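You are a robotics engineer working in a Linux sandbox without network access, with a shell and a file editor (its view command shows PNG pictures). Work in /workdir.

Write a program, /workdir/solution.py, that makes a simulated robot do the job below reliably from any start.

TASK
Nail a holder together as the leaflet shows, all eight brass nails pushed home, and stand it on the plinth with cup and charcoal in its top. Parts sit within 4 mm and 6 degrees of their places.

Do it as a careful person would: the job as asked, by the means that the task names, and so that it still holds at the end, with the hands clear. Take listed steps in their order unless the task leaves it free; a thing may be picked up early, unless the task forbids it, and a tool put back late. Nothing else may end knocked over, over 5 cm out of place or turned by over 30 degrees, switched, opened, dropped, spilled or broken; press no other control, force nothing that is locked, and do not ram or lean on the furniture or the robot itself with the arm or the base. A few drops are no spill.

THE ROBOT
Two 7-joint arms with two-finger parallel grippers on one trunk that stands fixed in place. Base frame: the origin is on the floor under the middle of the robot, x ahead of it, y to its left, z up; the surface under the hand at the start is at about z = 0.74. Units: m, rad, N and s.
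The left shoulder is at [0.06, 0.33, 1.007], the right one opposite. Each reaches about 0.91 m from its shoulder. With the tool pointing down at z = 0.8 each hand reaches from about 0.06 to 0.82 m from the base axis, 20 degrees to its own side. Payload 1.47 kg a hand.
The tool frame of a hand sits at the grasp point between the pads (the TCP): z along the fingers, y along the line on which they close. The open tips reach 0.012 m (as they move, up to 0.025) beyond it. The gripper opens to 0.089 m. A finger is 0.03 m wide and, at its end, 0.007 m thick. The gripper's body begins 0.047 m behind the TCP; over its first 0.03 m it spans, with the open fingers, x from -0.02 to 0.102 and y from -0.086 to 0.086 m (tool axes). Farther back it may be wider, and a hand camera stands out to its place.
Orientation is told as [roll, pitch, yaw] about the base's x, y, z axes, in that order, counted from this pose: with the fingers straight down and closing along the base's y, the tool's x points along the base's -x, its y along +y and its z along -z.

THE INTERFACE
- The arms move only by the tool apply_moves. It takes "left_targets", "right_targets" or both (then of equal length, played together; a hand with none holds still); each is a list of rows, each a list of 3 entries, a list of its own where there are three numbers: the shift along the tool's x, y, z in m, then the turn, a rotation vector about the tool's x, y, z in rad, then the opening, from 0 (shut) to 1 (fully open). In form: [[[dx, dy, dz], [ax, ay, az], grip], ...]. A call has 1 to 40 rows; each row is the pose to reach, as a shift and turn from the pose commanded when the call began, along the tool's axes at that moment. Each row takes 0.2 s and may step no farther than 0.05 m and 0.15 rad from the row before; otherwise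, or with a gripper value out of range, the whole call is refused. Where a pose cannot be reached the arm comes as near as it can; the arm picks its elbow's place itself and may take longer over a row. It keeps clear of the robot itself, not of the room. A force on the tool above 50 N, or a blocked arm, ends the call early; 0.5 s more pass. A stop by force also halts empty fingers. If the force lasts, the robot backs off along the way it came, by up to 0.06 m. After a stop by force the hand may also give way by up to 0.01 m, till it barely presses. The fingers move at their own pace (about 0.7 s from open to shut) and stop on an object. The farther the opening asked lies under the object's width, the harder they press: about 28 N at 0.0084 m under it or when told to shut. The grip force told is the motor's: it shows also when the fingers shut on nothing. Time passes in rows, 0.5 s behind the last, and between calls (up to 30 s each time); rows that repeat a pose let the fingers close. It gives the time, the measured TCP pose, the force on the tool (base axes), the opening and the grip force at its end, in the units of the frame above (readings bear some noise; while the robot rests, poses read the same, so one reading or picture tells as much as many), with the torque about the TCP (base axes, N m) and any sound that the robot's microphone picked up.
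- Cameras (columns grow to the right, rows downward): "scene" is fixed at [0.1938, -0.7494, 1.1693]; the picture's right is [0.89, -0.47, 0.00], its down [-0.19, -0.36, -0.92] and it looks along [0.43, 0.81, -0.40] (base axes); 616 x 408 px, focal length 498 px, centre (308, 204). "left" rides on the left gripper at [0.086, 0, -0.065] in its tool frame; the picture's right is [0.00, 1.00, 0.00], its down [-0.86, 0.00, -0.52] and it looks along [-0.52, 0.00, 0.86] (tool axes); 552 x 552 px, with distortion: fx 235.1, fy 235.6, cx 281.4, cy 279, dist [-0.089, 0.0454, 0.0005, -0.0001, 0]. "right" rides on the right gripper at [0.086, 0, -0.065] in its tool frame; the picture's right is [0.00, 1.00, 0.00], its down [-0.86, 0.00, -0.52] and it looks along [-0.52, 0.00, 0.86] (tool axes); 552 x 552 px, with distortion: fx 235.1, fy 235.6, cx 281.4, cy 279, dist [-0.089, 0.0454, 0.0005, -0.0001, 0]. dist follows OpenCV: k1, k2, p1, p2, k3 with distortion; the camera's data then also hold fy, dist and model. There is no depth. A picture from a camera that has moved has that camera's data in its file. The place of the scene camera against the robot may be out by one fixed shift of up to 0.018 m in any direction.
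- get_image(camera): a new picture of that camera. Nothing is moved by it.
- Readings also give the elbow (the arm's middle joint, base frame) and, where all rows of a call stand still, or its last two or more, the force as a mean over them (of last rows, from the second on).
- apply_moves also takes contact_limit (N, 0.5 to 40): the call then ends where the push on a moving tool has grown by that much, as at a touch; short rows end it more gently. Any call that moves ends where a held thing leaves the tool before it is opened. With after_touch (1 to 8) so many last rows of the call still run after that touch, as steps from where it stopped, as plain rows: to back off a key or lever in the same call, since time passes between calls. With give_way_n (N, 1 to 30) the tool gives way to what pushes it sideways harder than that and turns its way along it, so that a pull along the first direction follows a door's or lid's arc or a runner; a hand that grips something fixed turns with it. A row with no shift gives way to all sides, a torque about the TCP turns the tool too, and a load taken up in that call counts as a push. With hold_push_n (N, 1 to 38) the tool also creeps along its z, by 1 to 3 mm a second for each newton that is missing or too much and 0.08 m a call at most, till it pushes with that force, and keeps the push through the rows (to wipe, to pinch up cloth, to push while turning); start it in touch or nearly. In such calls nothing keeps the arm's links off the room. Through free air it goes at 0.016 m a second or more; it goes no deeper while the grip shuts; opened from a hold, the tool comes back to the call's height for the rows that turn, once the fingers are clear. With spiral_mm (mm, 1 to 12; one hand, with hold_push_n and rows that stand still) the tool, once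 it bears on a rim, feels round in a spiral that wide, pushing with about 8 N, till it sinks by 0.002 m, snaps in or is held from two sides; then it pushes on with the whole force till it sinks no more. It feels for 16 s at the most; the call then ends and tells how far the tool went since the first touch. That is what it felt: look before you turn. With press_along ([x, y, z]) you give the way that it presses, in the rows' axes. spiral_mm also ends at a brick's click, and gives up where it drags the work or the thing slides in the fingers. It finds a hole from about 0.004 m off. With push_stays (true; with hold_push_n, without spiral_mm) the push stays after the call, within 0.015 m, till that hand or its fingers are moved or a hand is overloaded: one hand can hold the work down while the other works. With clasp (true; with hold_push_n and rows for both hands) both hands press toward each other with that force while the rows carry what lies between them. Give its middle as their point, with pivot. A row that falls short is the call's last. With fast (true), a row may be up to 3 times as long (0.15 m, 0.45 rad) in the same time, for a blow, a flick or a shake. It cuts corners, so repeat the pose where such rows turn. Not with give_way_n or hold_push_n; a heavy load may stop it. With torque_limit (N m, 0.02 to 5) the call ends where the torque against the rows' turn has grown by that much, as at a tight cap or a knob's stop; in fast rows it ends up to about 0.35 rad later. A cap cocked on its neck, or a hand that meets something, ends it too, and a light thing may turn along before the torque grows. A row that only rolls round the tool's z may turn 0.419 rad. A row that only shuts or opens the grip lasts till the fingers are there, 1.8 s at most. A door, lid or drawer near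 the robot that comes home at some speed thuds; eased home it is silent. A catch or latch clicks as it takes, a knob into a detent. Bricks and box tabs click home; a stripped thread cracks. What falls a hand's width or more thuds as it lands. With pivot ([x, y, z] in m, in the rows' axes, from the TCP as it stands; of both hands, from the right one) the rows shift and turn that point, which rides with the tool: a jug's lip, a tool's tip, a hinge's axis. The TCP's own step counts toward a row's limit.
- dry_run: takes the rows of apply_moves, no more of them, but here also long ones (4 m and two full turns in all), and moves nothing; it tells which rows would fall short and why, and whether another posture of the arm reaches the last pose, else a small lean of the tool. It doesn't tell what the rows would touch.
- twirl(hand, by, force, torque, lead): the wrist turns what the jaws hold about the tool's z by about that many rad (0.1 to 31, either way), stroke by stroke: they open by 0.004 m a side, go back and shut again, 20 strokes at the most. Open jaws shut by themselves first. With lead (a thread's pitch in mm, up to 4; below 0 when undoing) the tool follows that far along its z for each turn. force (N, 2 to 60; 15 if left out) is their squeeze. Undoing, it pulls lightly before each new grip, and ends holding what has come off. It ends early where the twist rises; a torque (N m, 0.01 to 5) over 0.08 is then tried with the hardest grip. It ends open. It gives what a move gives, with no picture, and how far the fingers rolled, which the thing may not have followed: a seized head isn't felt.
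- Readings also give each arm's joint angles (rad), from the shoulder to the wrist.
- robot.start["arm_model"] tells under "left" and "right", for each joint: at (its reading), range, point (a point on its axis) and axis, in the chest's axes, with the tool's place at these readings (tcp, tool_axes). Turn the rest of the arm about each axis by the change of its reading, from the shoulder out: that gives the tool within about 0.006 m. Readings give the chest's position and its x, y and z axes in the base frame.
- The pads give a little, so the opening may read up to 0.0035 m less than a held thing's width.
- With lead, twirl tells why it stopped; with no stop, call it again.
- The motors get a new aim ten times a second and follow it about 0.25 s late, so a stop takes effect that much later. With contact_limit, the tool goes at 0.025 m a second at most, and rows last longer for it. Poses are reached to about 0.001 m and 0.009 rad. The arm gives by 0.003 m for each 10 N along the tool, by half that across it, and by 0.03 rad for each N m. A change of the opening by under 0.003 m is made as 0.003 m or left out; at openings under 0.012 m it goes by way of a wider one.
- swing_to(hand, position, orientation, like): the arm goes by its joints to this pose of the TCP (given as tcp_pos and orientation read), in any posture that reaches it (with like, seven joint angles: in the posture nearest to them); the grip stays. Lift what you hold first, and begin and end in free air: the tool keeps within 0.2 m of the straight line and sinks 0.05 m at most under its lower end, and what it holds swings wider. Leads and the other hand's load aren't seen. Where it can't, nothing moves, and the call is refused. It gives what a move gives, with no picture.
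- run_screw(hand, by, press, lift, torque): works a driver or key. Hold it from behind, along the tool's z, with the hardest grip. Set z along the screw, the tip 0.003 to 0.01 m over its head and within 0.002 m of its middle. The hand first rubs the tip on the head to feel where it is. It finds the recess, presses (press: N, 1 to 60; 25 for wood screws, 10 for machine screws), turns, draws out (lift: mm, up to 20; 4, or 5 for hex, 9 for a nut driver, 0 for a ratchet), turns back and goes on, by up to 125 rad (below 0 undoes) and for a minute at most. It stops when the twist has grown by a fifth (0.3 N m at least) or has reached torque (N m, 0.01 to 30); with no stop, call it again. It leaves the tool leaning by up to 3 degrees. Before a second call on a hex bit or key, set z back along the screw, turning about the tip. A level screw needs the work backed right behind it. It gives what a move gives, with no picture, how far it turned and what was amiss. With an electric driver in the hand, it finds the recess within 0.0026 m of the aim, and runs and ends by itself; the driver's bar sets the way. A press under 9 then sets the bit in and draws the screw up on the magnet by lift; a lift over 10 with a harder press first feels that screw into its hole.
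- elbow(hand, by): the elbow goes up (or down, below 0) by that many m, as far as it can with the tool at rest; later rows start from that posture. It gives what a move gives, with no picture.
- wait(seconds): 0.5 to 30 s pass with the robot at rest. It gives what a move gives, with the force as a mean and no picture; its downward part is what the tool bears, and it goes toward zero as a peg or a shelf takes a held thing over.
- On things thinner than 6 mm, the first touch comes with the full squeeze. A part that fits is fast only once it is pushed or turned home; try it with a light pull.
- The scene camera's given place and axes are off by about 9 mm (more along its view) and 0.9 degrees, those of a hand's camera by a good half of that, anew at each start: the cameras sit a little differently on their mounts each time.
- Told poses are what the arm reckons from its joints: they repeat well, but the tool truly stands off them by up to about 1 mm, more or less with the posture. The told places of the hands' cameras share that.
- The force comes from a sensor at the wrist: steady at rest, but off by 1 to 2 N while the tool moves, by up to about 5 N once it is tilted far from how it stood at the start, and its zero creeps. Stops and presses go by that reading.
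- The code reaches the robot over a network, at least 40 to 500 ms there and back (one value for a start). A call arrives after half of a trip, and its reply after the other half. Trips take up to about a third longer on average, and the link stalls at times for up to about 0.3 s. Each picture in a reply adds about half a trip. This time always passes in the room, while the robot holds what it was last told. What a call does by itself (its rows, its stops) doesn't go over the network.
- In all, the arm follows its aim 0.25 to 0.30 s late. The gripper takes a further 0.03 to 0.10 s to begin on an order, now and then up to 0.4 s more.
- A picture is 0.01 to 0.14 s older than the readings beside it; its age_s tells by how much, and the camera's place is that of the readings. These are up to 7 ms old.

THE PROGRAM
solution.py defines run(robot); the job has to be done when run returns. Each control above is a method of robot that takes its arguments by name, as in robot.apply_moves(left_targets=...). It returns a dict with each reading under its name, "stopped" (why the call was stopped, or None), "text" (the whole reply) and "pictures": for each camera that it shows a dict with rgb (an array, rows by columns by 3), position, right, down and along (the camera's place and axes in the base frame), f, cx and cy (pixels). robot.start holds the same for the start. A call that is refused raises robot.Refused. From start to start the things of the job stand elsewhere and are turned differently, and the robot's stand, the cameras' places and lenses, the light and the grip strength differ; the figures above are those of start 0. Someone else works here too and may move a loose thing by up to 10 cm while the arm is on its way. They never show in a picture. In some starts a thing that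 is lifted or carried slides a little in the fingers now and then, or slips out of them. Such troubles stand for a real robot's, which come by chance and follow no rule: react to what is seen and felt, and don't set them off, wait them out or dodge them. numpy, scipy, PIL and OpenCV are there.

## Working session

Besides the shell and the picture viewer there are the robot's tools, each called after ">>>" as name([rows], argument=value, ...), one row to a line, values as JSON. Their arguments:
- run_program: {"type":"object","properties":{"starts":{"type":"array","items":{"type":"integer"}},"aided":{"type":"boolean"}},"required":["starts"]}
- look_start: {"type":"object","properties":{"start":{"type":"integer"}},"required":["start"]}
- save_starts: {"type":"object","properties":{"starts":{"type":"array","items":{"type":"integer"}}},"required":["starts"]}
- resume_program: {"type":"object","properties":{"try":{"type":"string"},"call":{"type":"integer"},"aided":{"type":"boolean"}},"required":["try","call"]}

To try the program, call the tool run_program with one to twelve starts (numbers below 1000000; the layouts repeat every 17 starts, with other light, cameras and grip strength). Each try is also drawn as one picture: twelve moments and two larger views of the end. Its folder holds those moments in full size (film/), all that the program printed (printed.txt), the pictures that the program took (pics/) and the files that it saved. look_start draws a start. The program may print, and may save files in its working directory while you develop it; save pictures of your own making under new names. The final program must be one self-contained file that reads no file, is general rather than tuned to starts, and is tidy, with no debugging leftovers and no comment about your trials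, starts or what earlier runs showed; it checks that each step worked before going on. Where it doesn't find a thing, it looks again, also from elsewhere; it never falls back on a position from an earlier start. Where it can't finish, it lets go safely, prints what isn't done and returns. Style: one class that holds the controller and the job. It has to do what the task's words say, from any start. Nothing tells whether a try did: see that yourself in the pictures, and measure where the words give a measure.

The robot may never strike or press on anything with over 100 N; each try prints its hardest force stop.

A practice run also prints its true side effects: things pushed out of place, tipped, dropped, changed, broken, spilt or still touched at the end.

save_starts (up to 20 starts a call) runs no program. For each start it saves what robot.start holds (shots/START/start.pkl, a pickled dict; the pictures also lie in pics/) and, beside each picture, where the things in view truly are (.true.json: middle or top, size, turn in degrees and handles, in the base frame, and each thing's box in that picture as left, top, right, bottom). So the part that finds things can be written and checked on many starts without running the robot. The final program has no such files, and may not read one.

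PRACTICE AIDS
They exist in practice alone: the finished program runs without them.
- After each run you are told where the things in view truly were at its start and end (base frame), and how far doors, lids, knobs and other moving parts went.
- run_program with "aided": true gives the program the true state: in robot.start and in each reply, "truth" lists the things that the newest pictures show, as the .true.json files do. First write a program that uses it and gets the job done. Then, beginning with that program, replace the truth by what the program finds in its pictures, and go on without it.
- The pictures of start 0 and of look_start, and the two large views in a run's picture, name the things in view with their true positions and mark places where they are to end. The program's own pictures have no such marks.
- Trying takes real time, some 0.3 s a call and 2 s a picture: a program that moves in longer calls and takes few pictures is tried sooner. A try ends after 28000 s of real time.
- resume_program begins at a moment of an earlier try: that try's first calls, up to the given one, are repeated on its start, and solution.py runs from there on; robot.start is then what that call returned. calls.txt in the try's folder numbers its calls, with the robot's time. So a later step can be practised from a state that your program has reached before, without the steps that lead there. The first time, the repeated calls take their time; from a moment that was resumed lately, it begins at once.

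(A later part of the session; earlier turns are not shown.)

```bash
cd /workdir && cat src/i_carry.py
```

```text
    # Taking, passing and putting

    def refit(self, item, views, spread, frame=None):
        """Corrects a thing's pose from the views. Tells whether they show it there."""
        loads = [self.held(hand) for hand, load in self.load.items() if load and load.name != item.name]
        around = solids_of(self.others(item.name, "table") + loads)
        if item.shape is NAIL:
            balls = carry(item.pose, NAIL_BALLS[:, :3])
            screens = [planes for planes in around if item.name in self.things and gap_to(balls - (0, 0, 6 * MM), [planes]).min() > 0]
            patches = [patch_of(view, balls, 11 * MM, grown(screens, MM)) for view in views]
            steps = np.vstack([np.zeros(6), self.chance.normal(0, 0.35, (400, 6)) * spread])
            pose, agreement = fit_nail(patches, [nudged(item.pose, step, frame) for step in steps], spread, frame)
        else:
            fits = []
            for step in np.vstack([np.zeros(6), self.chance.normal(0, 0.6, (int(20 + 40 * max(spread)), 6)) * spread]):
                fits.append(fit_pose(views, item.shape, nudged(item.pose, step, frame), spread, around, (12, 8, 5, 3, 2, 1.5), frame))
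                pose, agreement, _ = max(fits, key=lambda fit: fit[1])
                if agreement > 0.9 - 0.02 * len(fits) and sum(close(fit[0], pose, MM, DEG) for fit in fits) > 2:
                    break
        self.log("refit", item.name, agreement, pose, "by", (pose[:3, 3] - item.pose[:3, 3]) @ (np.eye(4) if frame is None else frame)[:3, :3] / MM, rotvec(pose @ inverse(item.pose)) @ (np.eye(4) if frame is None else frame)[:3, :3] / DEG, item.shape is NAIL or len(fits))  #dev
        shown = agreement > (max(0.56 - 0.02 * self.variety, 0.45) if item.name in self.things else 0.45)
        if shown:
            item.pose = pose
        return shown

    def confirm(self, item, views, spread):
        if not self.refit(item, views, spread):
            item.lost = True
            raise Trouble(f"the {item.name} isn't where it was")

    def check(self, name):
        """Looks whether a thing still stands where it did."""
        item = self.things[name]
        self.confirm(item, self.looks_at([item.pose[:3, 3]] * 2, 0.22, (np.pi / 2, np.pi)), LYING)

    def held(self, hand):
        load = self.load[hand]
        return thing(load.name, load.shape, self.measured(hand) @ load.pose)

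    def measure_load(self, hand, views, spread=None, frame=shift(z=0.02)):
        """Corrects how a load sits in a hand, by shifts along and turns about the axes of a frame on the tool."""
        item, tool = self.held(hand), self.measured(hand)
        if not self.refit(item, views, spread or (PINCHED if self.width(hand) < 0.02 else SPANNED), tool @ frame):
            raise Trouble(f"the {item.name} isn't to be seen in the {hand} hand")
        self.load[hand].pose = inverse(tool) @ item.pose

    def inspect(self, hand):
        """Has the other hand look at a load from the side, which shows how it sits even if it has turned far in the fingers."""
        partner, load, middle, across = OTHER[hand], self.load[hand], self.held(hand).pose[:3, 3], self.aim[hand][:3, 1]
        along = unit(across * np.sign(across @ (middle - self.arm[partner].point[0])) - (0, 0, 0.7))
        views = [self.picture(hand)]
        self.set_fingers(partner, WIDE_OPEN)
        with contextlib.suppress(NoWay):
            views.append(self.look(partner, middle, 0.22, np.arctan2(along[1], along[0]), along))
        self.measure_load(hand, views, TURNED)
        load.grip = SimpleNamespace(**{**vars(load.grip), "tool": inverse(load.pose)})

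    def reach(self, hand, tool, force=5, slack=2.5 * MM):
        """Feels its way to a pose, and goes back if it meets something before."""
        start = self.aim[hand]
        if not self.move(hand, tool, slack + 3 * MM, contact_limit=force) and not close(self.aim[hand], tool, slack, 0.05):
            self.move(hand, start)
            raise Trouble(f"the {hand} hand met something")

    def grasp(self, hand, item, grip):
        width = self.set_fingers(hand, grip.width - grip.play - 8 * MM)
        if abs(width - grip.width) > grip.play:
            self.set_fingers(hand, grip.opening)
            raise Trouble(f"the {hand} hand missed the {item.name}")
        pose = inverse(self.measured(hand)) @ item.pose @ grip.tool
        load = self.load[hand] = thing(item.name, item.shape, shift(pose[0, 3], 0, pose[2, 3]) @ inverse(grip.tool))
        load.width, load.grip = width, grip

    def let_go(self, hand):
        load, self.load[hand] = self.load[hand], None
        self.set_fingers(hand, load.grip.release)

    def hover(self, hand, tool, least, opening=None):
        """Takes a hand close to a pose, with a straight way left. Gives the shift from that pose."""
        self.make_way(OTHER[hand], tool)
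        pose = self.clear_of(hand, tool, 10 * MM, least, opening)
        self.travel(hand, pose, tool)
        return pose @ inverse(tool)

    def take(self, item, way):
        """Picks a thing up. Till that has worked, it counts as lost."""
        hand, grip = way.hand, way.grip
        item.pose = way.pose
        self.set_fingers(hand, WIDE_OPEN)
        offset = self.hover(hand, item.pose @ grip.tool, 0.04, grip.opening)
        self.confirm(item, [self.picture(hand)], LYING)
        tool = (item.pose if sure(grip) else way.pose) @ grip.tool
        if not close(tool @ inverse(grip.tool), item.pose, 3 * MM, 0.2) or access(tool[None], grip.opening, self.others(item.name, "table"))[0] < -MM:
            raise Trouble(f"the {item.name} lies otherwise than it seemed")
        self.opening[hand], item.lost = grip.opening, True
        self.move(hand, offset @ tool)
        if clearance([tool], grip.opening, self.others(item.name) if item.shape is NAIL else [self.things["table"]])[0] < 2.5 * MM:
            self.reach(hand, shift(z=-3.5 * MM) @ tool, 3, 6 * MM)
        else:
            self.reach(hand, tool)
        self.grasp(hand, item, grip)
        self.taken_from = self.things.pop(item.name).pose
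        self.move(hand, self.clear_of(hand, tool, 10 * MM, 0.04), contact_limit=15)

    def hand_over(self, giver, grip):
        taker, load, spread, frame = OTHER[giver], self.load[giver], LOOSE, shift(z=0.02)
        if load.shape is NAIL:
            tilt = 0.6 if load.width > HEAD_RADIUS else 0
            spread, frame = [0.01, 0.01, 0.01, tilt, tilt, 0], load.pose
        else:
            self.measure_load(giver, [self.picture(giver)])
        near = grip.tool @ shift(z=-0.02 - 0.45 * load.size)
        far = near @ shift(x=-0.075, z=-0.03)
        pose = self.meeting(giver, grip, far)
        self.set_fingers(taker, grip.opening)
        self.make_way(taker, pose)
        self.travel(giver, pose, pose @ shift(z=-0.07))
        item = self.held(giver)
        self.travel(taker, item.pose @ far, item.pose @ grip.tool)
        views = [self.picture(taker)]
        self.move(taker, item.pose @ near)
        self.measure_load(giver, views + [self.picture(taker)], spread, frame)
        item = self.held(giver)
        self.move(taker, item.pose @ near)
        self.reach(taker, item.pose @ grip.tool, 4, 3 * MM)
        self.grasp(taker, item, grip)
        self.let_go(giver)
        self.move(giver, pose @ shift(z=-0.07))

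    def fetch(self, item, targets):
        """Gets a thing into a hand so that it can be brought to one of the (cost, pose) targets. Gives the hand and that pose."""
        for load in self.load.values():
            if load and load is not item:
                self.find_again(self.set_aside(load))
        for _ in range(6):
            chain = self.choose(item, targets)
            if chain:
                self.log("fetch", item.name, *[f"{way.hand} {way.cost:.1f} g{([g is way.grip for g in item.kind.all_grips] + [True]).index(True)}" for way in chain])  #dev
                if not self.load[chain[0].hand]:
                    self.take(item, chain[0])
                for giver, taker in zip(chain, chain[1:]):
                    if giver.hand != taker.hand:
                        self.hand_over(giver.hand, taker.grip)
                return chain[-1].hand, self.best_target(chain[-1].hand, targets)
            if not self.ways(item, targets, item.kind.grips, True):
                break
            item = self.set_aside(item)
            item = self.find_again(item) if item.lost else item
        raise Trouble(f"there is no way to hold the {item.name}")

    def set_aside(self, item):
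        """Lays a thing on a free part of the table that is easy to reach. If it can't be gripped, it is pushed."""
        pick = self.cheapest([(way.cost, way) for way in self.picks(item, item.kind.all_grips)])
        if not pick and item.shape is NAIL and self.variety % 4 < 3:
            pick = self.best_pinch(item)
        if not pick:
            return self.push(item)
        self.log("aside", item.name, pick.hand, pick.cost, ([g is pick.grip for g in item.kind.all_grips] + [True]).index(True))  #dev
        if not self.load[pick.hand]:
            self.take(item, pick)
        load, targets = self.load[pick.hand], []
        for extra, pose in ((0, self.held(pick.hand).pose), (3, DOWN @ load.pose)):
            foot, tips = (-(points @ pose[2, :3]).min() for points in (item.shape.corners, carry(load.grip.tool, hand_shape(load.width).corners)))
            targets += [(cost + extra + max(tips - foot, 0) / MM, shift(*spot) @ turn(z=yaw * DEG) @ placed(pose, (0, 0, max(foot, tips) + 0.5 * MM)))
                        for cost, spot in self.open_spots(item, 5) for yaw in range(0, 360, 45)]
        tool = self.best_target(pick.hand, targets) @ inverse(load.pose)
        self.hover(pick.hand, tool, 0.03)
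        item = self.set_down(pick.hand, tool, 25 * MM)
        item.lost = True
        return item

    def push(self, item):
        """Pushes a thing toward the open with the shut finger tips."""
        hand, tool, way = self.best_push(item)
        self.set_fingers(hand, WIDE_OPEN)
        offset = self.hover(hand, shift(*item.pose[:3, 3]) @ tool, 0.04, MM)
        self.confirm(item, [self.picture(hand)], LYING)
        tool, item.lost = shift(*item.pose[:3, 3]) @ tool, True
        self.opening[hand] = 0
        self.move(hand, offset @ tool)
        self.reach(hand, shift(z=-3 * MM) @ tool, 3, 6 * MM)
        self.move(hand, shift(z=MM) @ placed(tool, self.measured(hand)[:3, 3]))
        self.move(hand, shift(*way) @ self.aim[hand], 1, 2 * MM, contact_limit=8)
        self.move(hand, self.clear_of(hand, self.aim[hand], AIR, 0.05), contact_limit=15)
        return item

    def set_down(self, hand, tool, slack, bears=True):
        """Lowers a load to a pose or till it bears on something near it, and lets it go there."""
        load, start, width = self.load[hand], self.aim[hand], self.width(hand)
        self.move(hand, shift(z=-(slack + 4 * MM) * bears) @ tool, 2 * slack + 6 * MM, contact_limit=10 if load.size > 0.07 else 4)
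        if not close(self.measured(hand), tool, slack + MM, 0.1) or abs(self.width(hand) - width) > slack / 5:
            self.move(hand, start)
            raise Trouble(f"the {load.name} doesn't come to rest where it should")
        self.move(hand, shift(z=self.measured(hand)[2, 3] - self.aim[hand][2, 3]) @ self.aim[hand])
        item = self.note(load.name, load.shape, self.held(hand).pose)
        self.let_go(hand)
        self.move(hand, self.clear_of(hand, self.aim[hand], AIR, 0.05), contact_limit=10)
        if self.room(hand, [self.aim[hand]], WIDE_OPEN)[0] > 5 * MM:
            self.set_fingers(hand, WIDE_OPEN)
        return item

    def base_in(self, views, base, insist=False):
        """Where the views show a thing that something is put on. The jig stays, so it only tells how the arm is off."""
        if base.kind:
            (self.confirm if insist else self.refit)(base, views, LYING)
            return base.pose
        around = solids_of(self.others(base.name, "table") + [self.held(hand) for hand in OTHER if self.load[hand]])
        pose, agreement, _ = fit_pose(views, base.shape, base.pose, SLIGHT, around, (10, 7, 5, 3, 2, 1.5))
        self.log("base", agreement, inverse(base.pose) @ pose)  #dev
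        return pose if agreement > 0.45 else base.pose

    def check_supports(self, load, target):
        """Has the free hand look whether the things that a load is to rest on are still there."""
        outline = carry(target, edge_samples(load.shape, 5 * MM).points)
        supports = [item for item in self.others() if item.kind and item.shape is not NAIL and gaps(outline, [item]).min() < 3 * MM]
        views = self.looks_at([target[:3, 3]] * 2) if supports else []
        for item in supports:
            self.confirm(item, views, SEATED)

    def seated(self, item, base, place, views):
        """Whether the views show a thing in its place on a base."""
        target = self.base_in(views, base) @ place
        item.pose, agreement, _ = fit_pose(views, item.shape, target, SEATED, solids_of(self.others(item.name, "table")), (4, 3, 2, 1.5))
        self.log("sits", item.name, agreement, inverse(target) @ item.pose)  #dev
        return (agreement > 0.6 or self.refit(item, views, LOOSE)) and sits(item, target)

    def place(self, name, base, *places):
        """Brings a thing to any of its places on a base, unless it is there."""
        base, item = self.things[base], self.things.get(name)
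        if item and any(sits(item, base.pose @ place, 5 * MM) for place in places):
            return
        hand, target = self.fetch(item or self.load[LEFT] or self.load[RIGHT], [(0, base.pose @ place) for place in places])
        load, place = self.load[hand], inverse(base.pose) @ target
        if self.variety % 3 == 2:
            self.check_supports(load, target)
        offset = self.hover(hand, load.grip.rise @ target @ inverse(load.pose), 0.02)
        views, before = [self.picture(hand)], load.pose
        self.measure_load(hand, views)
        if load.width < 0.02 and not close(load.pose, before, 2 * MM, 2 * DEG):
            self.inspect(hand)
            self.make_way(OTHER[hand], target @ inverse(load.pose))
        seen = self.base_in(views, base, self.variety % 2 == 0)
        tool = load.grip.rise @ seen @ place @ inverse(load.pose)
        if access(tool[None], load.width, self.others())[0] < -3 * MM:
            raise Trouble(f"the {name} has turned so that the hand has no room")
        self.move(hand, shift(z=-5 * MM) @ offset @ tool)
        item = self.set_down(hand, tool, 3.5 * MM, not load.grip.rise[2, 3])
        views = [self.picture(hand)]
        if not self.seated(item, base, place, views):
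            views += self.looks_at([item.pose[:3, 3] + offset for offset in 4 * AROUND[::2]], 0.2)
            if not self.seated(item, base, place, views):
                self.confirm(item, views, LOOSE)
                raise Trouble(f"the {name} doesn't sit in its place")
```

```bash
cd /workdir && cat src/f_job.py
```

```text
TRIES = 12
AIR = 25 * MM
STEEP = np.cos(42 * DEG)


class Trouble(Exception):
    """A step didn't work."""


class NoWay(Trouble):
    """A move wasn't begun, as no way was found for it."""


def thing(name, shape, pose):
    return SimpleNamespace(name=name, shape=shape, pose=pose, size=norm(shape.corners).max(), lost=False, grip=None,
                           kind=KINDS.get(name.rstrip(" 0123456789")))


def hand_at(pose, width):
    return thing("hand", whole_hand(int(round(width / MM))), pose)


def solids_of(items):
    return [planes for item in items for planes in solids_at(item.shape, item.pose)]


def gaps(points, items):
    """How far points are from the things, up to 0.15 m."""
    out = np.full(points.shape[:-1], 0.15)
    for item in items:
        near = norm(points - item.pose[:3, 3]) < item.size + 0.15
        if near.any():
            out[near] = np.minimum(out[near], gap_to(carry(inverse(item.pose), points[near]), item.shape.solids))
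    return out


def clearance(poses, width, items, load=None):
    """The room to spare between the things and a hand with its load, at each of the poses."""
    points, room = hand_probes(int(round(width / MM)))
    if load:
        outline = np.vstack([load.shape.corners, edge_samples(load.shape, 15 * MM).points])
        points, room = np.vstack([points, carry(load.pose, outline)]), np.r_[room, np.zeros(len(outline))]
    return (gaps(np.array([carry(pose, points) for pose in poses]), items) - room).min(1)


def ways_out(poses):
    """Where a hand withdraws to from each of the poses: up if it points down, else back."""
    return np.where(poses[..., 2:3, 2:3] < -STEEP, shift(z=0.07) @ poses, poses @ shift(z=-0.07))


def access(poses, width, items):
    """The room to spare for a hand on its way to and from each of the poses."""
    return np.min([clearance(stage, width, items) for stage in np.linspace(poses, ways_out(poses), 3)], 0)


def sure(grip):
    """Whether it is known how a thing will sit in a grip."""
    return grip.play < 8 * MM


def can_pass(first, second):
    """Whether the first grip leaves room for another hand to have the second."""
    return sure(first) and clearance([second.tool], second.opening, [hand_at(first.tool, first.opening)])[0] > MM


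def squeeze(room):
    """The cost of having little room."""
    return np.interp(room / MM, (-100, 0, 1.5, 5), (1000, 7, 2, 0))


def apart(a, b):
    """The distance and the angle between two poses."""
    return norm(a[:3, 3] - b[:3, 3]), norm(rotvec(inverse(a) @ b))


def close(a, b, distance, angle):
    return np.less(apart(a, b), (distance, angle)).all()


def sits(item, pose, slack=4 * MM):
    """Whether no corner of a thing stands out by more than the slack from the room that it would take at a pose."""
    return gap_to(carry(inverse(pose) @ item.pose, item.shape.corners), item.shape.solids).max() < slack


class Job:
    """The controller of the two arms, and the job that they do."""

    def __init__(self, robot):
        self.robot = robot
        self.readings = dict(robot.start)
        chest = shift(*self.readings["chest position"])
        chest[:3, :3] = Rotation.from_matrix(np.transpose(self.readings["chest axes"])).as_matrix()
        self.arm = {hand: arm_from(self.readings["arm_model"][hand], chest) for hand in OTHER}
        self.aim = {hand: self.measured(hand) for hand in OTHER}
        self.opening = {hand: WIDE_OPEN for hand in OTHER}
        self.mounts = {hand: [] for hand in OTHER}
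        self.correction = {hand: None for hand in OTHER}
        self.load = {hand: None for hand in OTHER}
        self.things = {}
        self.nails_seen, self.nails_left = 0, 2 * len(HOLES)
        self.standing, self.snapped, self.taken_from = None, False, np.eye(4)
        self.chance, self.variety = np.random.default_rng(0), 0
        self.note("table", box((-2000, 2000), (-2000, 2000), (-500, 0)), shift(z=TABLE_TOP))

    # Readings

    def measured(self, hand):
        pose = np.eye(4)
        pose[:3, :3] = Rotation.from_euler("xyz", self.readings[hand + "_orientation"]).as_matrix()
        return placed(pose @ DOWN, self.readings[hand + "_tcp_pos"])

    def joints(self, hand):
        return np.array(self.readings[hand + "_joint angles"])

    def width(self, hand):
        return self.readings[hand + "_width"]

    def force(self, hand):
        return np.array(self.readings[hand + "_force"])

    # What is where

    def note(self, name, shape, pose):
        self.things[name] = thing(name, shape, pose)
        return self.things[name]

    def others(self, *names):
        return [item for name, item in self.things.items() if name not in names and not item.lost]

    def loose_nails(self):
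        return [item for item in self.others() if item.shape is NAIL]

    def bulk(self, hand, pose=None):
        """A hand, its load and its arm as things, where they are or at another pose."""
        posture = self.joints(hand) if pose is None else self.plan(hand, [pose])[1]
        pose, load = self.aim[hand] if pose is None else pose, self.load[hand]
        items = [hand_at(pose, self.width(hand))] + ([thing(load.name, load.shape, pose @ load.pose)] if load else [])
        if posture is not None:
            _, (elbow,), (wrist,) = forward(self.arm[hand], posture)
            items += [thing("arm", LIMB, placed(turn_between([0, 0, 1], unit(elbow - end)), end)) for end in (wrist, self.arm[hand].point[0])]
        return items

    def room(self, hand, poses, width=None):
        """The room round a hand and its load at each pose. The other arm counts as thicker than it is."""
        width, load = width or self.width(hand), self.load[hand]
        return np.minimum(clearance(poses, width, self.others(), load), clearance(poses, width, self.bulk(OTHER[hand]), load) - 15 * MM)

    # Planning

    def cheapest(self, options, judge=lambda option: 0):
        """Of (cost, option) pairs, the best option once the judge's cost is added. After trouble, chance has a say."""
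        best, least = None, np.inf
        costs = np.array([cost for cost, _ in options]) + self.chance.uniform(0, self.variety ** 0.75, len(options))
        for i in np.argsort(costs):
            if costs[i] + 0.15 >= least:
                break
            cost = costs[i] + judge(options[i][1])
            if cost < least:
                best, least = options[i][1], cost
        return best

    def awkwardness(self, hand, postures):
        """A cost of postures: near joint limits, stretched, twisted, with a low elbow or with the arm near something."""
        arm = self.arm[hand]
        tool, elbow, wrist = forward(arm, postures)
        spare = np.minimum(postures - arm.range[:, 0], arm.range[:, 1] - postures)
        stretch = norm(wrist - arm.point[0])
        room = gaps(np.stack([elbow * part + wrist * (1 - part) for part in (0, 0.4, 1)], 1), self.others()).min(1)
        cost = (12 * (np.maximum(0.5 - spare, 0) ** 2).sum(1) + 0.3 * postures[:, 2] ** 2 + 0.25 * postures[:, 4] ** 2
                + 40 * np.maximum(stretch - longest(arm) + 0.03, 0) + 60 * np.maximum(0.37 - stretch, 0) ** 2
                + 1.5 * np.maximum(-postures[:, 5], 0) + 10 * np.maximum(arm.point[0, 2] + 0.08 - elbow[:, 2], 0))
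        across = norm((np.stack([wrist, each(tool, (0, 0, -0.22))]) - self.arm[OTHER[hand]].point[0])[..., :2]).min(0)
        possible = (spare.min(1) > 0.1) & (stretch < longest(arm) - 4 * MM) & (stretch > 0.19) & (room > 0.065) & (across > 0.25)
        return np.where(possible, cost, np.inf)

    def plan(self, hand, poses, near=None, haste=0.03):
        """The cost of going through poses that lie close together, and the posture to begin with."""
        later, later_cost = None, None
        for pose in poses[::-1]:
            postures = postures_for(self.arm[hand], pose, 360)
            cost = self.awkwardness(hand, postures) if len(postures) else np.zeros(0)
            postures, cost = postures[cost < np.inf], cost[cost < np.inf] / len(poses)
            if not len(postures):
                return np.inf, None
            if later is not None:
                jump = cdist(postures, later, "sqeuclidean")
                cost = cost + np.where(jump < 2.5, 0.5 * jump + later_cost, np.inf).min(1)
            later, later_cost = postures, cost
        later_cost = later_cost + haste * ((later - (self.joints(hand) if near is None else near)) ** 2).sum(1)
        return later_cost.min(), later[later_cost.argmin()]

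    def swing_is_clear(self, hand, needed, start, end):
        parts = np.linspace(0, 1, 7 + int(8 * abs(end - start).max()))
        poses, elbows, wrists = forward(self.arm[hand], start + parts[:, None] * (end - start))
        path, forearm = poses[:, :3, 3], np.linspace(wrists, elbows, 4)
        return (cdist(path, np.linspace(path[0], path[-1])).min(1).max() < 0.19 and path[:, 2].min() > path[[0, -1], 2].min() - 0.045
                and gaps(forearm, self.others() + self.bulk(OTHER[hand])).min() > 0.06 and self.room(hand, poses).min() > needed)

    def stop_between(self, hand, start, goal, scatter):
        """A posture, chosen by chance, that has the hand over the straight way from one posture to another."""
        arm, part = self.arm[hand], self.chance.uniform(-0.25, 1.25, 1).clip(0, 1)
        posture = start + part * (goal - start) + self.chance.normal(0, scatter, 7)
        first, last, pose = forward(arm, [start, goal, posture])[0]
        place = (first + part * (last - first))[:3, 3]
        offset = np.r_[unit(arm.point[0, :2] - place[:2]) * self.chance.normal(0.1, 0.2), self.chance.uniform(0, 0.6)] * (0.15 + scatter)
        found = self.plan(hand, [placed(pose, place + offset)], posture, 2)[1]
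        return posture if found is None else found

    def hazard(self, hand, places):
        """What a way through places costs by the metre: with a load, more when it is high or not over the table."""
        beyond = self.things["jig"].pose[0, 3] + TABLE[0, 0] + 0.08 - places[..., 0] if self.load[hand] else 0 * places[..., 0]
        return 1 + 30 * beyond.clip(0) + 8 * bool(self.load[hand]) * (places[..., 2] - TABLE_TOP).clip(0)

    def route(self, hand, goal):
        """The postures by way of which an arm best gets to the goal, clear of everything."""
        arm, stops = self.arm[hand], np.array([self.joints(hand), goal])
        needed = np.clip(self.room(hand, forward(arm, stops)[0]).min(), 8 * MM, AIR) - 6 * MM
        clear = functools.lru_cache(None)(lambda i, j: self.swing_is_clear(hand, needed, stops[i], stops[j]))
        if clear(0, 1) and (not self.load[hand] or norm(stops[1] - stops[0]) < 1.5):
            return []
        for scatter in (0.05, 0.25, 0.35, 0.45):
            more = np.array([self.stop_between(hand, *stops[:2], scatter) for _ in range(50)])
            poses = forward(arm, more)[0]
            stops = np.vstack([stops, more[(self.awkwardness(hand, more) < 12) & (self.room(hand, poses) > AIR) & (poses[:, 0, 3] > 0.25)]])
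            swings = np.linspace(stops[:, None], stops[None], 5)
            places = forward(arm, swings.reshape(-1, 7))[0][:, :3, 3].reshape(swings.shape[:3] + (3,))
            costs = 0.1 + ((norm(np.diff(places, axis=0)) + 0.02 * norm(swings[1] - swings[0])) * self.hazard(hand, (places[1:] + places[:-1]) / 2)).sum(0)
            for _ in range(200):
                path, before = [1], dijkstra(costs, indices=0, return_predecessors=True)[1]
                while path[0]:
                    path.insert(0, before[path[0]])
                blocked = [leg for leg in zip(path, path[1:]) if not clear(*leg)]
                if not blocked:
                    return stops[path[1:-1]]
                costs[tuple(np.transpose(blocked))] += 1000
        raise NoWay(f"the {hand} arm finds no free way")

    def clear_of(self, hand, pose, wanted=AIR, least=0.0, opening=None):
        """The nearest pose with the room wanted that a straight way joins to a pose. The fingers may have another opening on that way."""
        if not least and self.room(hand, [pose])[0] > wanted:
            return pose
        up, back, home = np.array([0, 0, 1]), -pose[:3, 2], unit(self.arm[hand].point[0] - pose[:3, 3])
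        distances, options = np.arange(0, 0.2, 0.005), []
        direct = (up, back) if self.load[hand] or back[2] > STEEP else (back,)
        for direction in direct if least else (up, back, up + back, up + home, back + home, home, up + (0, SIDE[hand], 0)):
            poses = [shift(*unit(direction) * far) @ pose for far in distances]
            room = self.room(hand, poses)
            passage = self.room(hand, poses, opening) if opening else room
            passage = np.minimum(passage, 4 * passage)
            loss = np.maximum.accumulate(np.minimum(np.maximum.accumulate(passage), 10 * MM) - passage).clip(0)
            cost = 20 * distances + (loss + (wanted + 3 * MM - room).clip(0) / 3 + (least - distances).clip(0)) / MM + 200 * (room < 9 * MM)
            options.append((cost.min() + 0.7 * bool(options), poses[cost.argmin()]))
        return self.cheapest(options, lambda option: 9 * (self.plan(hand, [option, pose])[0] == np.inf))

    # Moving

    def swing(self, hand, pose, posture, splits=3):
        """Goes to a pose by the joints. A way that the robot refuses is gone in parts, the shortest ones by feel."""
        angles = Rotation.from_matrix((pose @ DOWN)[:3, :3]).as_euler("xyz")
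        try:
            self.readings.update(self.robot.swing_to(hand=hand, position=pose[:3, 3].tolist(),
                                                     orientation=angles.tolist(), like=posture.tolist()))
        except self.robot.Refused:
            self.log("refused", splits, pose @ DOWN, posture)  #dev
            middle = (self.joints(hand) + posture) / 2
            if splits:
                self.swing(hand, forward(self.arm[hand], middle)[0][0], middle, splits - 1)
                self.swing(hand, pose, posture, splits - 1)
            else:
                self.move(hand, pose, contact_limit=8)
        self.aim[hand] = pose
        self.trace("swing", hand)  #dev
        if self.readings["stopped"] or not close(self.measured(hand), pose, 5 * MM, 0.05):
            self.readings.update(self.robot.wait(seconds=1))
            self.aim[hand] = self.measured(hand)
            self.trace("wait", hand)  #dev
            self.check_holds()
            raise Trouble(f"the {hand} arm was stopped on its way")
        self.check_holds()

    def withdraw(self, hand):
        pose = self.clear_of(hand, self.aim[hand])
        if pose is not self.aim[hand]:
            self.move(hand, pose, **{"contact_limit": 15} if self.room(hand, [self.aim[hand]])[0] < 5 * MM else {})

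    def travel(self, hand, pose, *onward):
        """Takes a hand through free air to a pose, in a posture that also suits the poses onward."""
        if close(self.aim[hand], pose, 0.04, 0.5):
            room = self.room(hand, np.linspace(self.aim[hand], pose, 9))
            if room.min() > room[[0, -1]].min() - MM:
                self.move(hand, pose)
                return
        self.withdraw(hand)
        gate = self.clear_of(hand, pose)
        cost, posture = self.plan(hand, [gate, pose, *onward])
        if cost == np.inf or clearance([pose], self.width(hand), self.bulk(OTHER[hand]), self.load[hand])[0] < 0:
            raise NoWay(f"a pose is out of the {hand} arm's reach")
        for stop in self.route(hand, posture):
            self.swing(hand, forward(self.arm[hand], stop)[0][0], stop)
        self.swing(hand, gate, posture)
        if gate is not pose:
            self.move(hand, pose)

    def move(self, hand, pose, creep=0.0, step=1.2 * MM, **options):
        """Moves a hand straight to a pose, the last stretch in short steps. Tells whether nothing stopped it."""
        start = self.aim[hand]
        change = inverse(start) @ pose
        way, angle = change[:3, 3], rotvec(change)
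        slow = min(1.0, creep / max(norm(way), 1e-6))
        brisk = int(np.ceil((1 - slow) * max(norm(angle) / 0.1, norm(way) / 0.02, 0.5)))
        parts = np.r_[np.linspace(0, 1 - slow, brisk + 1)[1:],
                      np.linspace(1 - slow, 1, min(int(np.ceil(slow * max(norm(way) / step, norm(angle) / 0.03, 0.5))), 40 - brisk) + 1)[1:]]
        rows = [[(way * part).tolist(), (angle * part).tolist(), self.opening[hand] / WIDE_OPEN] for part in parts]
        self.readings.update(self.robot.apply_moves(**{hand + "_targets": rows}, **options))
        self.aim[hand] = pose
        self.snapped |= "snap" in self.readings["text"]
        self.trace("move", hand)  #dev
        arrived = not self.readings["stopped"] and close(self.measured(hand), pose, (15 + 1.5 * norm(self.force(hand))) * MM, 0.1)
        if not arrived:
            got = np.clip((inverse(start) @ self.measured(hand))[:3, 3] @ way / max(way @ way, 1e-12), 0, 1)
            on_line = start @ nudge(got * np.r_[way, angle])
            self.aim[hand] = on_line if close(on_line, self.measured(hand), 3 * MM, 0.03) else self.measured(hand)
        self.check_holds()
        return arrived

    def press(self, hand, goal, most):
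        """Pushes straight toward a pose till it is reached or the force is at its most, which is less after a snap, and eases off.

        The arm sags sideways under the load, which is made up for step by step. Gives the distance that was left.
        """
        idle, way = self.force(hand), unit((goal - self.aim[hand])[:3, 3])
        self.move(hand, goal, 1, 0.8 * MM, contact_limit=3)
        for _ in range(30):
            missing = (goal - self.measured(hand))[:3, 3]
            self.log("   press", missing @ way / MM, (missing - missing @ way * way) / MM, (idle - self.force(hand)) @ way, ((idle - self.force(hand)) - (idle - self.force(hand)) @ way * way)[:2])  #dev
            if missing @ way < 0.5 * MM or (idle - self.force(hand)) @ way > (min(most, 23) if self.snapped else most):
                break
            self.move(hand, shift(*missing + (3 * MM - missing @ way) * way) @ self.aim[hand], 1)
        self.move(hand, shift(*-(missing @ way) * way) @ goal, 1, 4 * MM)
        return missing @ way

    def set_fingers(self, hand, width):
        width = float(np.clip(width, 0, WIDE_OPEN))
        if width != self.opening[hand]:
            self.opening[hand] = width
            self.move(hand, self.aim[hand])
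        return self.width(hand)

    def check_holds(self):
        for hand, load in self.load.items():
            if load and self.width(hand) < self.opening[hand] + MM:
                self.load[hand] = None
                if not self.load[OTHER[hand]]:
                    self.note(load.name, load.shape, self.aim[hand] @ load.pose).lost = True
                raise Trouble(f"the {load.name} slipped out of the {hand} hand")

    # Seeing

    def picture(self, hand):
        picture = self.robot.get_image(camera=hand)["pictures"][hand]
        self.mounts[hand].append(inverse(self.measured(hand)) @ told_camera(picture))
        mount = np.mean(self.mounts[hand], 0)
        mount[:3, :3] = Rotation.from_matrix(mount[:3, :3]).as_matrix()
        known = self.correction[hand] is not None
        view = make_view(picture, mount, self.correction[hand] if known else np.eye(4), self.width(hand), (2.5 if known else 8) * MM)
        view.partner = solids_of([hand_at(self.measured(OTHER[hand]), self.width(OTHER[hand]))])
        self.keep(hand, picture, view)  #dev
        return view

    def look(self, hand, point, distance, yaw, along=(0, 0, -1)):
        """Takes a picture of a point, looking about along a direction, with the hand turned as near to the yaw as it can be."""
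        def fault(pose):
            ray = point - carry(pose, EYE)
            return 15 * abs(norm(ray) - distance) + norm((unit(ray) - along) * (1.4, 1.4, 5)) ** 2 + 12 * (1 - unit(ray) @ pose[:3, :3] @ SIGHT)

        def judge(pose):
            if self.room(hand, [pose])[0] < 12 * MM:
                return np.inf
            return self.plan(hand, [pose])[0] + 3 * hidden(carry(pose, EYE), point + AROUND, screens).mean()

        screens = [planes for planes in solids_of(self.others() + self.bulk(OTHER[hand])[:1]) if gap_to(point[None], [planes])[0] > 6 * MM]
        (x, y), options = unit(point[:2] - self.arm[hand].point[0, :2]), []
        for angle, lean, farther in itertools.product(np.arange(-180, 180, 30) * DEG, np.arange(0, 61, 12) * DEG, (0, 0.025, 0.05, 0.09, 0.16)):
            pose = turn(y * lean, -x * lean) @ turn(z=yaw + angle) @ DOWN
            pose = placed(pose, point - pose[:3, :3] @ (SIGHT * (distance + farther) + EYE))
            options.append((0.5 * lean + abs(angle) + fault(pose), pose))
        pose = self.cheapest(options, judge)
        if pose is None:
            raise NoWay(f"the {hand} hand can't look there")
        self.travel(hand, pose)
        return self.picture(hand)

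    def make_way(self, hand, work):
        """Takes a hand to its own side of where its partner is going to work, unless it is there."""
        def nuisance(pose, bulk):
            room = min(clearance([pose], self.width(hand), avoid, self.load[hand])[0], clearance(partner_poses, WIDE_OPEN, bulk).min())
            return max(0.08 - room, 0) + max(0.05 - SIDE[hand] * (pose[1, 3] - work[1, 3]), 0)

        def judge(pose):
            if self.room(hand, [pose])[0] < AIR:
                return np.inf
            return self.plan(hand, [pose], haste=0.2)[0] + 500 * nuisance(pose, self.bulk(hand, pose))

        partner_poses = work, shift(z=0.08) @ work
        avoid = [item for pose in partner_poses for item in self.bulk(OTHER[hand], pose)]
        if nuisance(self.aim[hand], self.bulk(hand)):
            places = (0.42, 0.17, 0.22), (0.42, 0.3, 0.22), (0.4, 0.45, 0.25), (0.33, 0.58, 0.27), (0.25, 0.72, 0.36)
            pose = self.cheapest([(4 * y, shift(x, SIDE[hand] * y, TABLE_TOP + z) @ turn(z=yaw * DEG) @ DOWN)
                                  for yaw in range(0, 360, 45) for x, y, z in places], judge)
            if pose is not None:
                self.travel(hand, pose)
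```

```bash
cd /workdir && cat src/g_find.py src/h_handle.py
```

```text
    # Finding

    def find_jig(self):
        view = self.picture(LEFT)
        for point in ((0.55, 0.1), (0.65, 0.25), (0.45, -0.05), None):
            guess = search([view], JIG, shift(z=TABLE_TOP), (0.3, -0.3), (0.9, 0.45), np.arange(-30, 31, 2) * DEG, 1, 4 * MM)[0][1]
            if jig_in(view, guess, 0.02, np.arange(-2, 3) * DEG)[1] > 0.45:
                return guess
            if point:
                view = self.look(LEFT, np.r_[point, TABLE_TOP], 0.42, 0)
        raise Trouble("the jig isn't to be seen")

    def survey(self):
        """Looks the table over, calibrates both cameras on the jig and finds the things."""
        jig = self.find_jig()
        self.note("jig", JIG, jig)
        self.note("borders", BORDERS, jig)
        self.note("unseen", union(box((-300, 400), (-600, 600), (0, 90)), moved(LEAFLET, shift(0.1))), jig)
        views = {LEFT: [], RIGHT: []}
        for hand, x, y, distance, yaw in SURVEY:
            views[hand].append(self.look(hand, carry(jig, [x, y, 0.02]), distance, yaw * DEG + 0.4 * self.variety))
        jigs = []
        for hand in (RIGHT, LEFT):
            nearest = sorted(views[hand], key=lambda view: norm(view.camera[:2, 3] - jig[:2, 3]))[:4]
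            jig, agreement, self.correction[hand] = calibrated(nearest, jig)
            jigs.append(jig)
            self.log("calibrated", hand, agreement, jig, self.correction[hand])  #dev
            if agreement < 0.5:
                raise Trouble(f"the {hand} camera can't be calibrated on the jig")
            for view in views[hand]:
                view.camera = view.told @ self.correction[hand]
                view.free = free_of_hand(view, 2.5 * MM)
        del self.things["unseen"]
        jig = shift(*np.mean(jigs, 0)[:3, 3]) @ turn(z=heading(np.mean(jigs, 0)))
        self.note("jig", JIG, jig)
        self.note("borders", BORDERS, jig)
        views = views[LEFT] + views[RIGHT]
        foot = search(views, LEAFLET, shift(z=TABLE_TOP), carry(jig, [0.05, -0.2, 0]), carry(jig, [0.25, 0.2, 0]),
                      heading(jig) + np.arange(-10, 11, 2) * DEG, 1, 5 * MM)[0][1]
        self.note("leaflet", LEAFLET, fit_pose(views, LEAFLET, foot, LYING, solids_at(JIG, jig))[0])
        for name in ("keyhole panel 1", "keyhole panel 2", "side panel 1", "side panel 2", "plinth", "nail block", "cup", "charcoal"):
            self.locate(name, views, *(jig[:2, 3] + TABLE))
        for name, (shape, panel) in STANDS.items():
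            first, second = self.things[panel + " 1"].pose, self.things[panel + " 2"].pose
            self.note(name, shape, shift(*(first[:2, 3] + second[:2, 3]) / 2, TABLE_TOP) @ turn(z=heading(first)))
        self.locate_nails(views, *(jig[:2, 3] + TABLE))

    def locate(self, name, views, low, high):
        """Searches the views for a thing that rests in its usual way between two corners."""
        kind, others, best = KINDS[name.rstrip(" 12")], self.others(name, *STANDS), 0.2
        for score, pose in search(views, kind.shape, shift(z=TABLE_TOP) @ kind.rest, low, high, kind.yaws, 10):
            if score * 0.95 > best:
                pose, agreement, _ = fit_pose(views, kind.shape, pose, LYING, solids_of(others), (4, 2, 1.5))
                if score * agreement > best and gaps(carry(pose, core_of(kind.shape)), others).min() > 0:
                    best = score * agreement
                    self.note(name, kind.shape, pose)
        self.log("located", name, best, self.things[name].pose if best > 0.2 else None)  #dev
        if best <= 0.2:
            raise Trouble(f"the {name} isn't to be seen")

    def new_brass(self, views, low, high):
        """Where the views show brass between two corners that isn't a known nail, loose or driven."""
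        jig, items = self.things["jig"].pose, [item for item in self.others("table") if item.shape is not NAIL]
        holes = np.vstack([carry(jig @ bay @ FACE_PLACE, HOLES) for bay in (BAY_A, BAY_B)])[:-self.nails_left]
        for plainness, spot in brass_spots(views, solids_of(items), low, high):
            if gaps(spot[None], self.loose_nails())[0] > 3 * MM and (norm(holes - spot) > 8 * MM).all():
                yield plainness, spot, solids_of(items)

    def note_nail(self, kind, pose):
        self.nails_seen += 1
        return self.note(f"{kind} {self.nails_seen}", NAIL, pose)

    def locate_nails(self, views, low, high):
        for plainness, spot, solids in self.new_brass(views, low, high):
            if len(self.loose_nails()) < self.nails_left and plainness > 0.09:
                pose, like = resting_nail(views, spot, solids, LYING_NAILS)
                self.log("nail", plainness, like, pose)  #dev
                if like * plainness > 0.085:
                    self.note_nail("nail", pose)

    def looks_at(self, points, distance=0.25, yaws=()):
        """Views of as many of the points as a free hand can look at."""
        views = []
        for point, yaw in zip(points, [*yaws, *self.chance.uniform(0.5, 1.5, len(points)) * np.pi]):
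            hand = min(OTHER, key=lambda hand: norm(point - self.arm[hand].point[0]) + bool(self.load[hand]))
            with contextlib.suppress(NoWay):
                self.make_way(OTHER[hand], shift(*point) @ shift(z=distance - 0.07) @ DOWN)
                self.set_fingers(hand, WIDE_OPEN)
                views.append(self.look(hand, point, distance, yaw))
        if not views:
            raise Trouble("no hand can look there")
        return views

    def lookouts(self, place=None):
        """Views with the corners of the area that they cover: first round a place, if given, then of the whole table."""
        jig = self.things["jig"].pose
        if place is not None:
            middle = np.clip(place[:2], *(jig[:2, 3] + TABLE * 0.8))
            points = at_height(middle + np.array(circle(0.085, 5)) + self.chance.normal(0, 0.01, (5, 2)), TABLE_TOP + 0.02)
            yield self.looks_at(points), middle - 0.2, middle + 0.2
        points = carry(jig, [(x, y, 0.02) for y in np.linspace(-0.42, 0.38, 7) for x in (-0.15, 0, 0.17) if x <= 0 or abs(y) > 0.25])
        yield self.looks_at(points + self.chance.normal(0, 0.01, points.shape)), *(jig[:2, 3] + TABLE * 1.05)

    def find_nail(self, place=None):
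        """Looks for one more nail, with a close look at everything that might be one."""
        for views, low, high in self.lookouts(place):
            for plainness, spot, solids in itertools.islice(self.new_brass(views, low, high), 3 + self.variety):
                yaws = (np.arange(4) + self.chance.uniform()) * np.pi / 2
                near = self.looks_at([spot - 0.045 * turn(z=yaw)[:3, 0] for yaw in yaws], 0.15, yaws)
                pose, like = fallen_nail(near, spot, solids, self.chance)
                self.log("fallen nail", plainness, spot / MM, like, pose)  #dev
                if like > 0.6:
                    return self.note_nail("fallen nail", pose)
        raise Trouble("a nail isn't to be seen")

    def find_again(self, item):
        """Looks for a thing that has been moved or has fallen, and gives it as it now lies."""
        if item.shape is NAIL:
            del self.things[item.name]
            return self.find_nail(item.pose[:3, 3])
        item.lost, others = True, self.others(item.name)
        sunk = [shift(z=-depth) @ item.pose for depth in np.arange(0, item.pose[2, 3] - TABLE_TOP, 6 * MM)]
        for views, low, high in self.lookouts(item.pose[:3, 3]):
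            resting = [pose for _, pose in search(views, item.shape, shift(z=TABLE_TOP) @ item.kind.rest, low, high, item.kind.yaws, 6)]
            fits = [weighed_fit(views, item.shape, pose, LYING, others, 1.05) for pose in [item.pose] + resting]
            fits += [weighed_fit(views, item.shape, pose, LOOSE, others, 1)
                     for pose in [self.taken_from] + sunk + search_fallen(views, item.shape, others, low, high, self.chance)]
            pose, merit = max(fits, key=lambda fit: fit[1])
            self.log("found", item.name, merit, pose, np.array([fit[1] for fit in fits]).round(2))  #dev
            if merit > 0.55 - 0.02 * self.variety:
                return self.note(item.name, item.shape, pose)
        raise Trouble(f"the {item.name} isn't to be seen")

    # Choosing hands and grips

    def ways(self, item, poses, grips, putting=False, hands=(LEFT, RIGHT)):
        """The ways in which a hand can hold a thing at any of the (cost, pose) pairs, the best first."""
        ways, others = [], self.others(item.name, "table")
        for grip in sorted(grips, key=lambda grip: grip.cost):
            if sum(way.cost < grip.cost for way in ways) > 60 and not putting:
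                break
            rise, opening = (grip.rise, grip.release) if putting else (np.eye(4), grip.opening)
            tools = np.array([rise @ pose @ grip.tool for _, pose in poses])
            possible = clearance(tools, opening, [self.things["table"]]) > -MM
            if not possible.any() or clearance([grip.tool], opening, [thing("", item.shape, np.eye(4))])[0] < -MM:
                continue
            for (cost, pose), tool, room in zip(itertools.compress(poses, possible), tools[possible], access(tools[possible], opening, others)):
                for hand in hands if room > 0 else ():
                    crossing = 7 * max(-SIDE[hand] * tool[1, 3] - 0.05, 0) + 30 * max(0.36 - norm(tool[:2, 3] - self.arm[OTHER[hand]].point[0, :2]), 0)
                    effort = self.plan(hand, [ways_out(tool), tool], haste=0.1 * (self.load[hand] is item))[0]
                    if effort < np.inf:
                        ways.append(SimpleNamespace(cost=cost + grip.cost + squeeze(room) + crossing + effort, hand=hand, grip=grip, pose=pose))
        return sorted(ways, key=lambda way: way.cost)

    def picks(self, item, grips):
        """The ways to pick a thing up, or the way in which it is held. A nail is rather laid elsewhere than taken awkwardly."""
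        holds = [SimpleNamespace(cost=0, hand=hand, grip=item.grip) for hand in OTHER if self.load[hand] is item]
        return holds or [way for way in self.ways(item, [(0, item.pose @ twin) for twin in item.kind.twins], grips)
                         if item.shape is not NAIL or way.cost < 8 + self.variety]

    def choose(self, item, targets):
        """The best ways to hold a thing one after the other, from picking it up to having it at a target."""
        for first, between, last in ((item.kind.grips, [], item.kind.grips), (item.kind.all_grips, item.kind.between, item.kind.last)):
            chains = [[pick] for pick in self.picks(item, first)]
            chains += [[pick, SimpleNamespace(cost=grip.cost, hand=OTHER[pick.hand], grip=grip)]
                       for pick, in chains for grip in between if can_pass(pick.grip, grip)]
            last = [*last, item.grip] if item.grip and item.shape is not NAIL else last
            puts = {(put.hand, id(put.grip)): put for put in self.ways(item, targets, last if chains else [], True)[::-1]}
            chains = [chain + [put] for chain in chains for put in puts.values() if put.hand != chain[-1].hand or put.grip is chain[-1].grip]
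            best = self.cheapest([(sum(way.cost for way in chain) + 4 * sum(a.hand != b.hand for a, b in zip(chain, chain[1:])), chain) for chain in chains],
                                 lambda chain: 0 if chain[-2].hand == chain[-1].hand or can_pass(chain[-2].grip, chain[-1].grip) else np.inf)
            if best:
                return best
        return None

    def best_target(self, hand, targets):
        """The one of the (cost, pose) targets that a hand can best bring its load to."""
        load = self.load[hand]
        ways = self.ways(load, targets, [load.grip], True, [hand])
        if not ways:
            raise Trouble(f"there is no room to put the {load.name}")
        return self.cheapest([(way.cost, way.pose) for way in ways])

    def open_spots(self, item, count):
        """(Cost, point) pairs on the table that are easy to reach, with room for a thing and away from the edge."""
        jig = self.things["jig"].pose
        grid = ground_grid(TABLE[0] + 0.05, TABLE[1] - 0.05, 0.01).reshape(-1, 2)
        points = carry(jig, at_height(grid, 0.005))
        room = gaps(points, self.others(item.name, "table")) - min(item.size, 0.06)
        costs = (15 * norm(points[:, :2] - HANDY) + 150 * (0.04 - room).clip(0) + 30 * (TABLE[0, 0] + 0.11 - grid[:, 0]).clip(0)
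                 + np.where(room > 0.015, 0, np.inf))
        spots = []
        while len(spots) < count and costs.min() < np.inf:
            spots.append((costs.min(), at_height(points[costs.argmin(), :2], TABLE_TOP)))
            costs[norm(points - spots[-1][1]) < 0.07] = np.inf
        return spots

    def meeting(self, giver, grip, first):
        """Where a hand best holds out its load for its partner to come by way of a first pose and take it with a grip."""
        taker, load = OTHER[giver], self.load[giver]
        relative = load.pose @ grip.tool
        upright = turn_between(unit(relative[:3, 2] - [0, 0, 1]) * SIDE[giver], [0, 1, 0]) @ shift(*-carry(relative, [0, 0, 0.02]))
        spots = self.open_spots(load, 5)
        spots += [(spots[0][0] + 8, (self.things["jig"].pose[0, 3] + x, 0, TABLE_TOP)) for x in (-0.14, -0.05)]
        options = []
        for (cost, spot), z, yaw, roll, pitch in itertools.product(spots, (0.06, 0.1, 0.15, 0.21, 0.28), both_ways(25), both_ways(25), range(0, 360, 30)):
            pose = shift(*spot) @ shift(z=z) @ turn(z=yaw * DEG) @ turn(x=roll * DEG) @ turn(y=pitch * DEG) @ upright
            pointing = pose[:3, 2] + (pose @ relative)[:3, 2]
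            options.append((cost / 2 + 12 * z + (abs(yaw) + abs(roll)) / 80 + norm(pointing) - pointing @ [0.4, 0, -0.9], pose))

        def judge(pose):
            taking = [pose @ load.pose @ first, pose @ relative]
            if clearance([pose], load.width, self.others(), load)[0] < 0.03 or clearance(taking, grip.opening, self.others()).min() < 0.03:
                return np.inf
            cost = self.plan(giver, [pose, pose @ shift(z=-0.07)], haste=0.04)[0]
            return cost + self.plan(taker, taking, haste=0.01)[0] - 1.5 if cost < np.inf else cost

        pose = self.cheapest(options, judge)
        if pose is None:
            raise Trouble(f"the hands can't meet to pass the {load.name}")
        return pose

    def strain(self, poses):
        """The cost of poses that are too far for either arm."""
        return 500 * max(min(max(overreach(arm, pose) for pose in poses) for arm in self.arm.values()) + 0.02, 0)

    def best_pinch(self, item):
        """The best way to catch a nail in a tight place, however it then sits in the fingers."""
        def stance(numbers):
            roll, lean, yaw, aside, off, opening = numbers
            tool = turn(z=yaw) @ turn(roll, lean) @ DOWN
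            tips, lowest = carry(tool, (aside, off * opening, tip_reach(opening))), carry(tool, hand_probes(round(opening / MM))[0])[:, 2].min()
            return placed(tool, (*(head - tips)[:2], body[:, 2].min() - lowest)), opening

        def fault(numbers):
            tool, opening = stance(numbers)
            aside, _, depth = (carry(inverse(tool), head) - (0, 0, tip_reach(opening))) / MM
            cover = min(-depth, 15.5 - abs(aside), 0.85 * (13 - abs(aside)) - 0.53 * depth)
            return (squeeze(access(shift(z=2 * MM) @ tool[None], opening, others)[0]) + squeeze(1.5 * gaps(body, [hand_at(tool, opening)]).min() - MM)
                    + max(4.5 - cover, 0) ** 2 + 4 * (tool[:3, 1] @ item.pose[:3, 2]) ** 2 + 20 * abs(numbers[0]) + 40 * opening + self.strain([tool]))

        head, others, ways = item.pose[:3, 3], self.others(item.name, "table"), []
        body = carry(item.pose, np.vstack([NAIL.corners, NAIL_BALLS[:, :3]]))
        for yaw in np.arange(8) * np.pi / 4:
            bounds = [(-0.15, 0.15), (-0.7, 0.7), (yaw, yaw + 0.8), (-0.016, 0.016), (-0.4, 0.4), (0.012, 0.036)]
            best = differential_evolution(fault, bounds, maxiter=40, popsize=5, rng=self.chance, polish=False)
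            tool, opening = stance(best.x)
            grip = grips_at(inverse(item.pose) @ shift(z=1.5 * MM) @ tool @ shift(z=tip_reach(12 * MM)), 12, opening / MM, cost=best.fun, play=11)[0]
            ways += self.ways(item, [(0, item.pose)], [grip])
            self.log("pinch?", best.fun, tool @ DOWN, best.x[3:] * (1000, 1, 1000), [round(way.cost, 1) for way in ways if way.grip is grip])  #dev
        return self.cheapest([(way.cost, way) for way in ways if way.grip.cost < 25])

    def best_push(self, item):
        """The hand, its pose from the thing's middle and the way with which shut finger tips best push a thing toward the open."""
        def stroke(numbers):
            roll, lean, yaw, bearing, aside, back, far = numbers
            tool = turn(roll, lean) @ turn(z=yaw) @ DOWN
            tips = carry(tool, hand_probes(0)[0])
            lowest = np.r_[np.average(tips[:, :2], 0, np.exp(-tips[:, 2] / (4 * MM))), tips[:, 2].min() - body[:, 2].min()]
            start, end = carry(turn(z=bearing), [(-back, aside, 0), (far - back, aside, 0)])
            return shift(*start - lowest) @ tool, end - start

        def stages(tool, way):
            return [shift(*middle + part * way + (0, 0, 2 * MM)) @ tool for part in np.linspace(0, 1, 9)]

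        def fault(numbers):
            tool, way = stroke(numbers)
            tools = stages(tool, way)
            touch = gaps(body - np.linspace(0, way, 20)[:, None], [hand_at(shift(z=-2 * MM) @ tool, 0)]).min(1)
            shove = way * np.maximum.accumulate(touch < 0).mean()
            free = gaps(middle + body * (1, 1, 0.3) + np.linspace(0, shove, 4)[1:, None], others).min(1)
            return (squeeze(min(clearance(tools, 0, others).min(), 2 * touch[0])) + self.strain(tools[::8]) + 4 * norm(numbers[:2])
                    + 6 * abs(numbers[4]) / item.size + 300 * max(0.035 - norm(shove), 0) + 20 * (not shove.any())
                    + 300 * (0.03 - free).clip(0).mean() + (-free).clip(0).sum() / MM + 100 * (norm((middle + shove)[:2] - HANDY) - norm(middle[:2] - HANDY)))

        def judge(option):
            hand, tool, way = option
            tools = stages(tool, way)
            return self.plan(hand, [shift(z=0.07) @ tools[0], *tools[::8]])[0] if clearance(tools, 0, others).min() > 0 else np.inf

        middle, others, options = item.pose[:3, 3], self.others(item.name, "table"), []
        body = carry(item.pose, np.vstack([item.shape.corners, edge_samples(item.shape, item.size / 5).points])) - middle
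        for bearing in np.arange(8) * np.pi / 4:
            bounds = [(-0.7, 0.7), (-0.7, 0.7), (-4, 4), (bearing, bearing + 0.8), (-item.size, item.size), (0, item.size + 0.02), (0.01, 0.06)]
            best = differential_evolution(fault, bounds, maxiter=40, popsize=5, rng=self.chance, polish=False)
            options += [(best.fun, (hand, *stroke(best.x))) for hand in OTHER]
            self.log("push?", best.fun, stroke(best.x)[0] @ DOWN, stroke(best.x)[1] / MM, best.x[4])  #dev
        best = self.cheapest(options, judge)
        if not best:
            raise Trouble(f"there is no way to shift the {item.name}")
        return best
```

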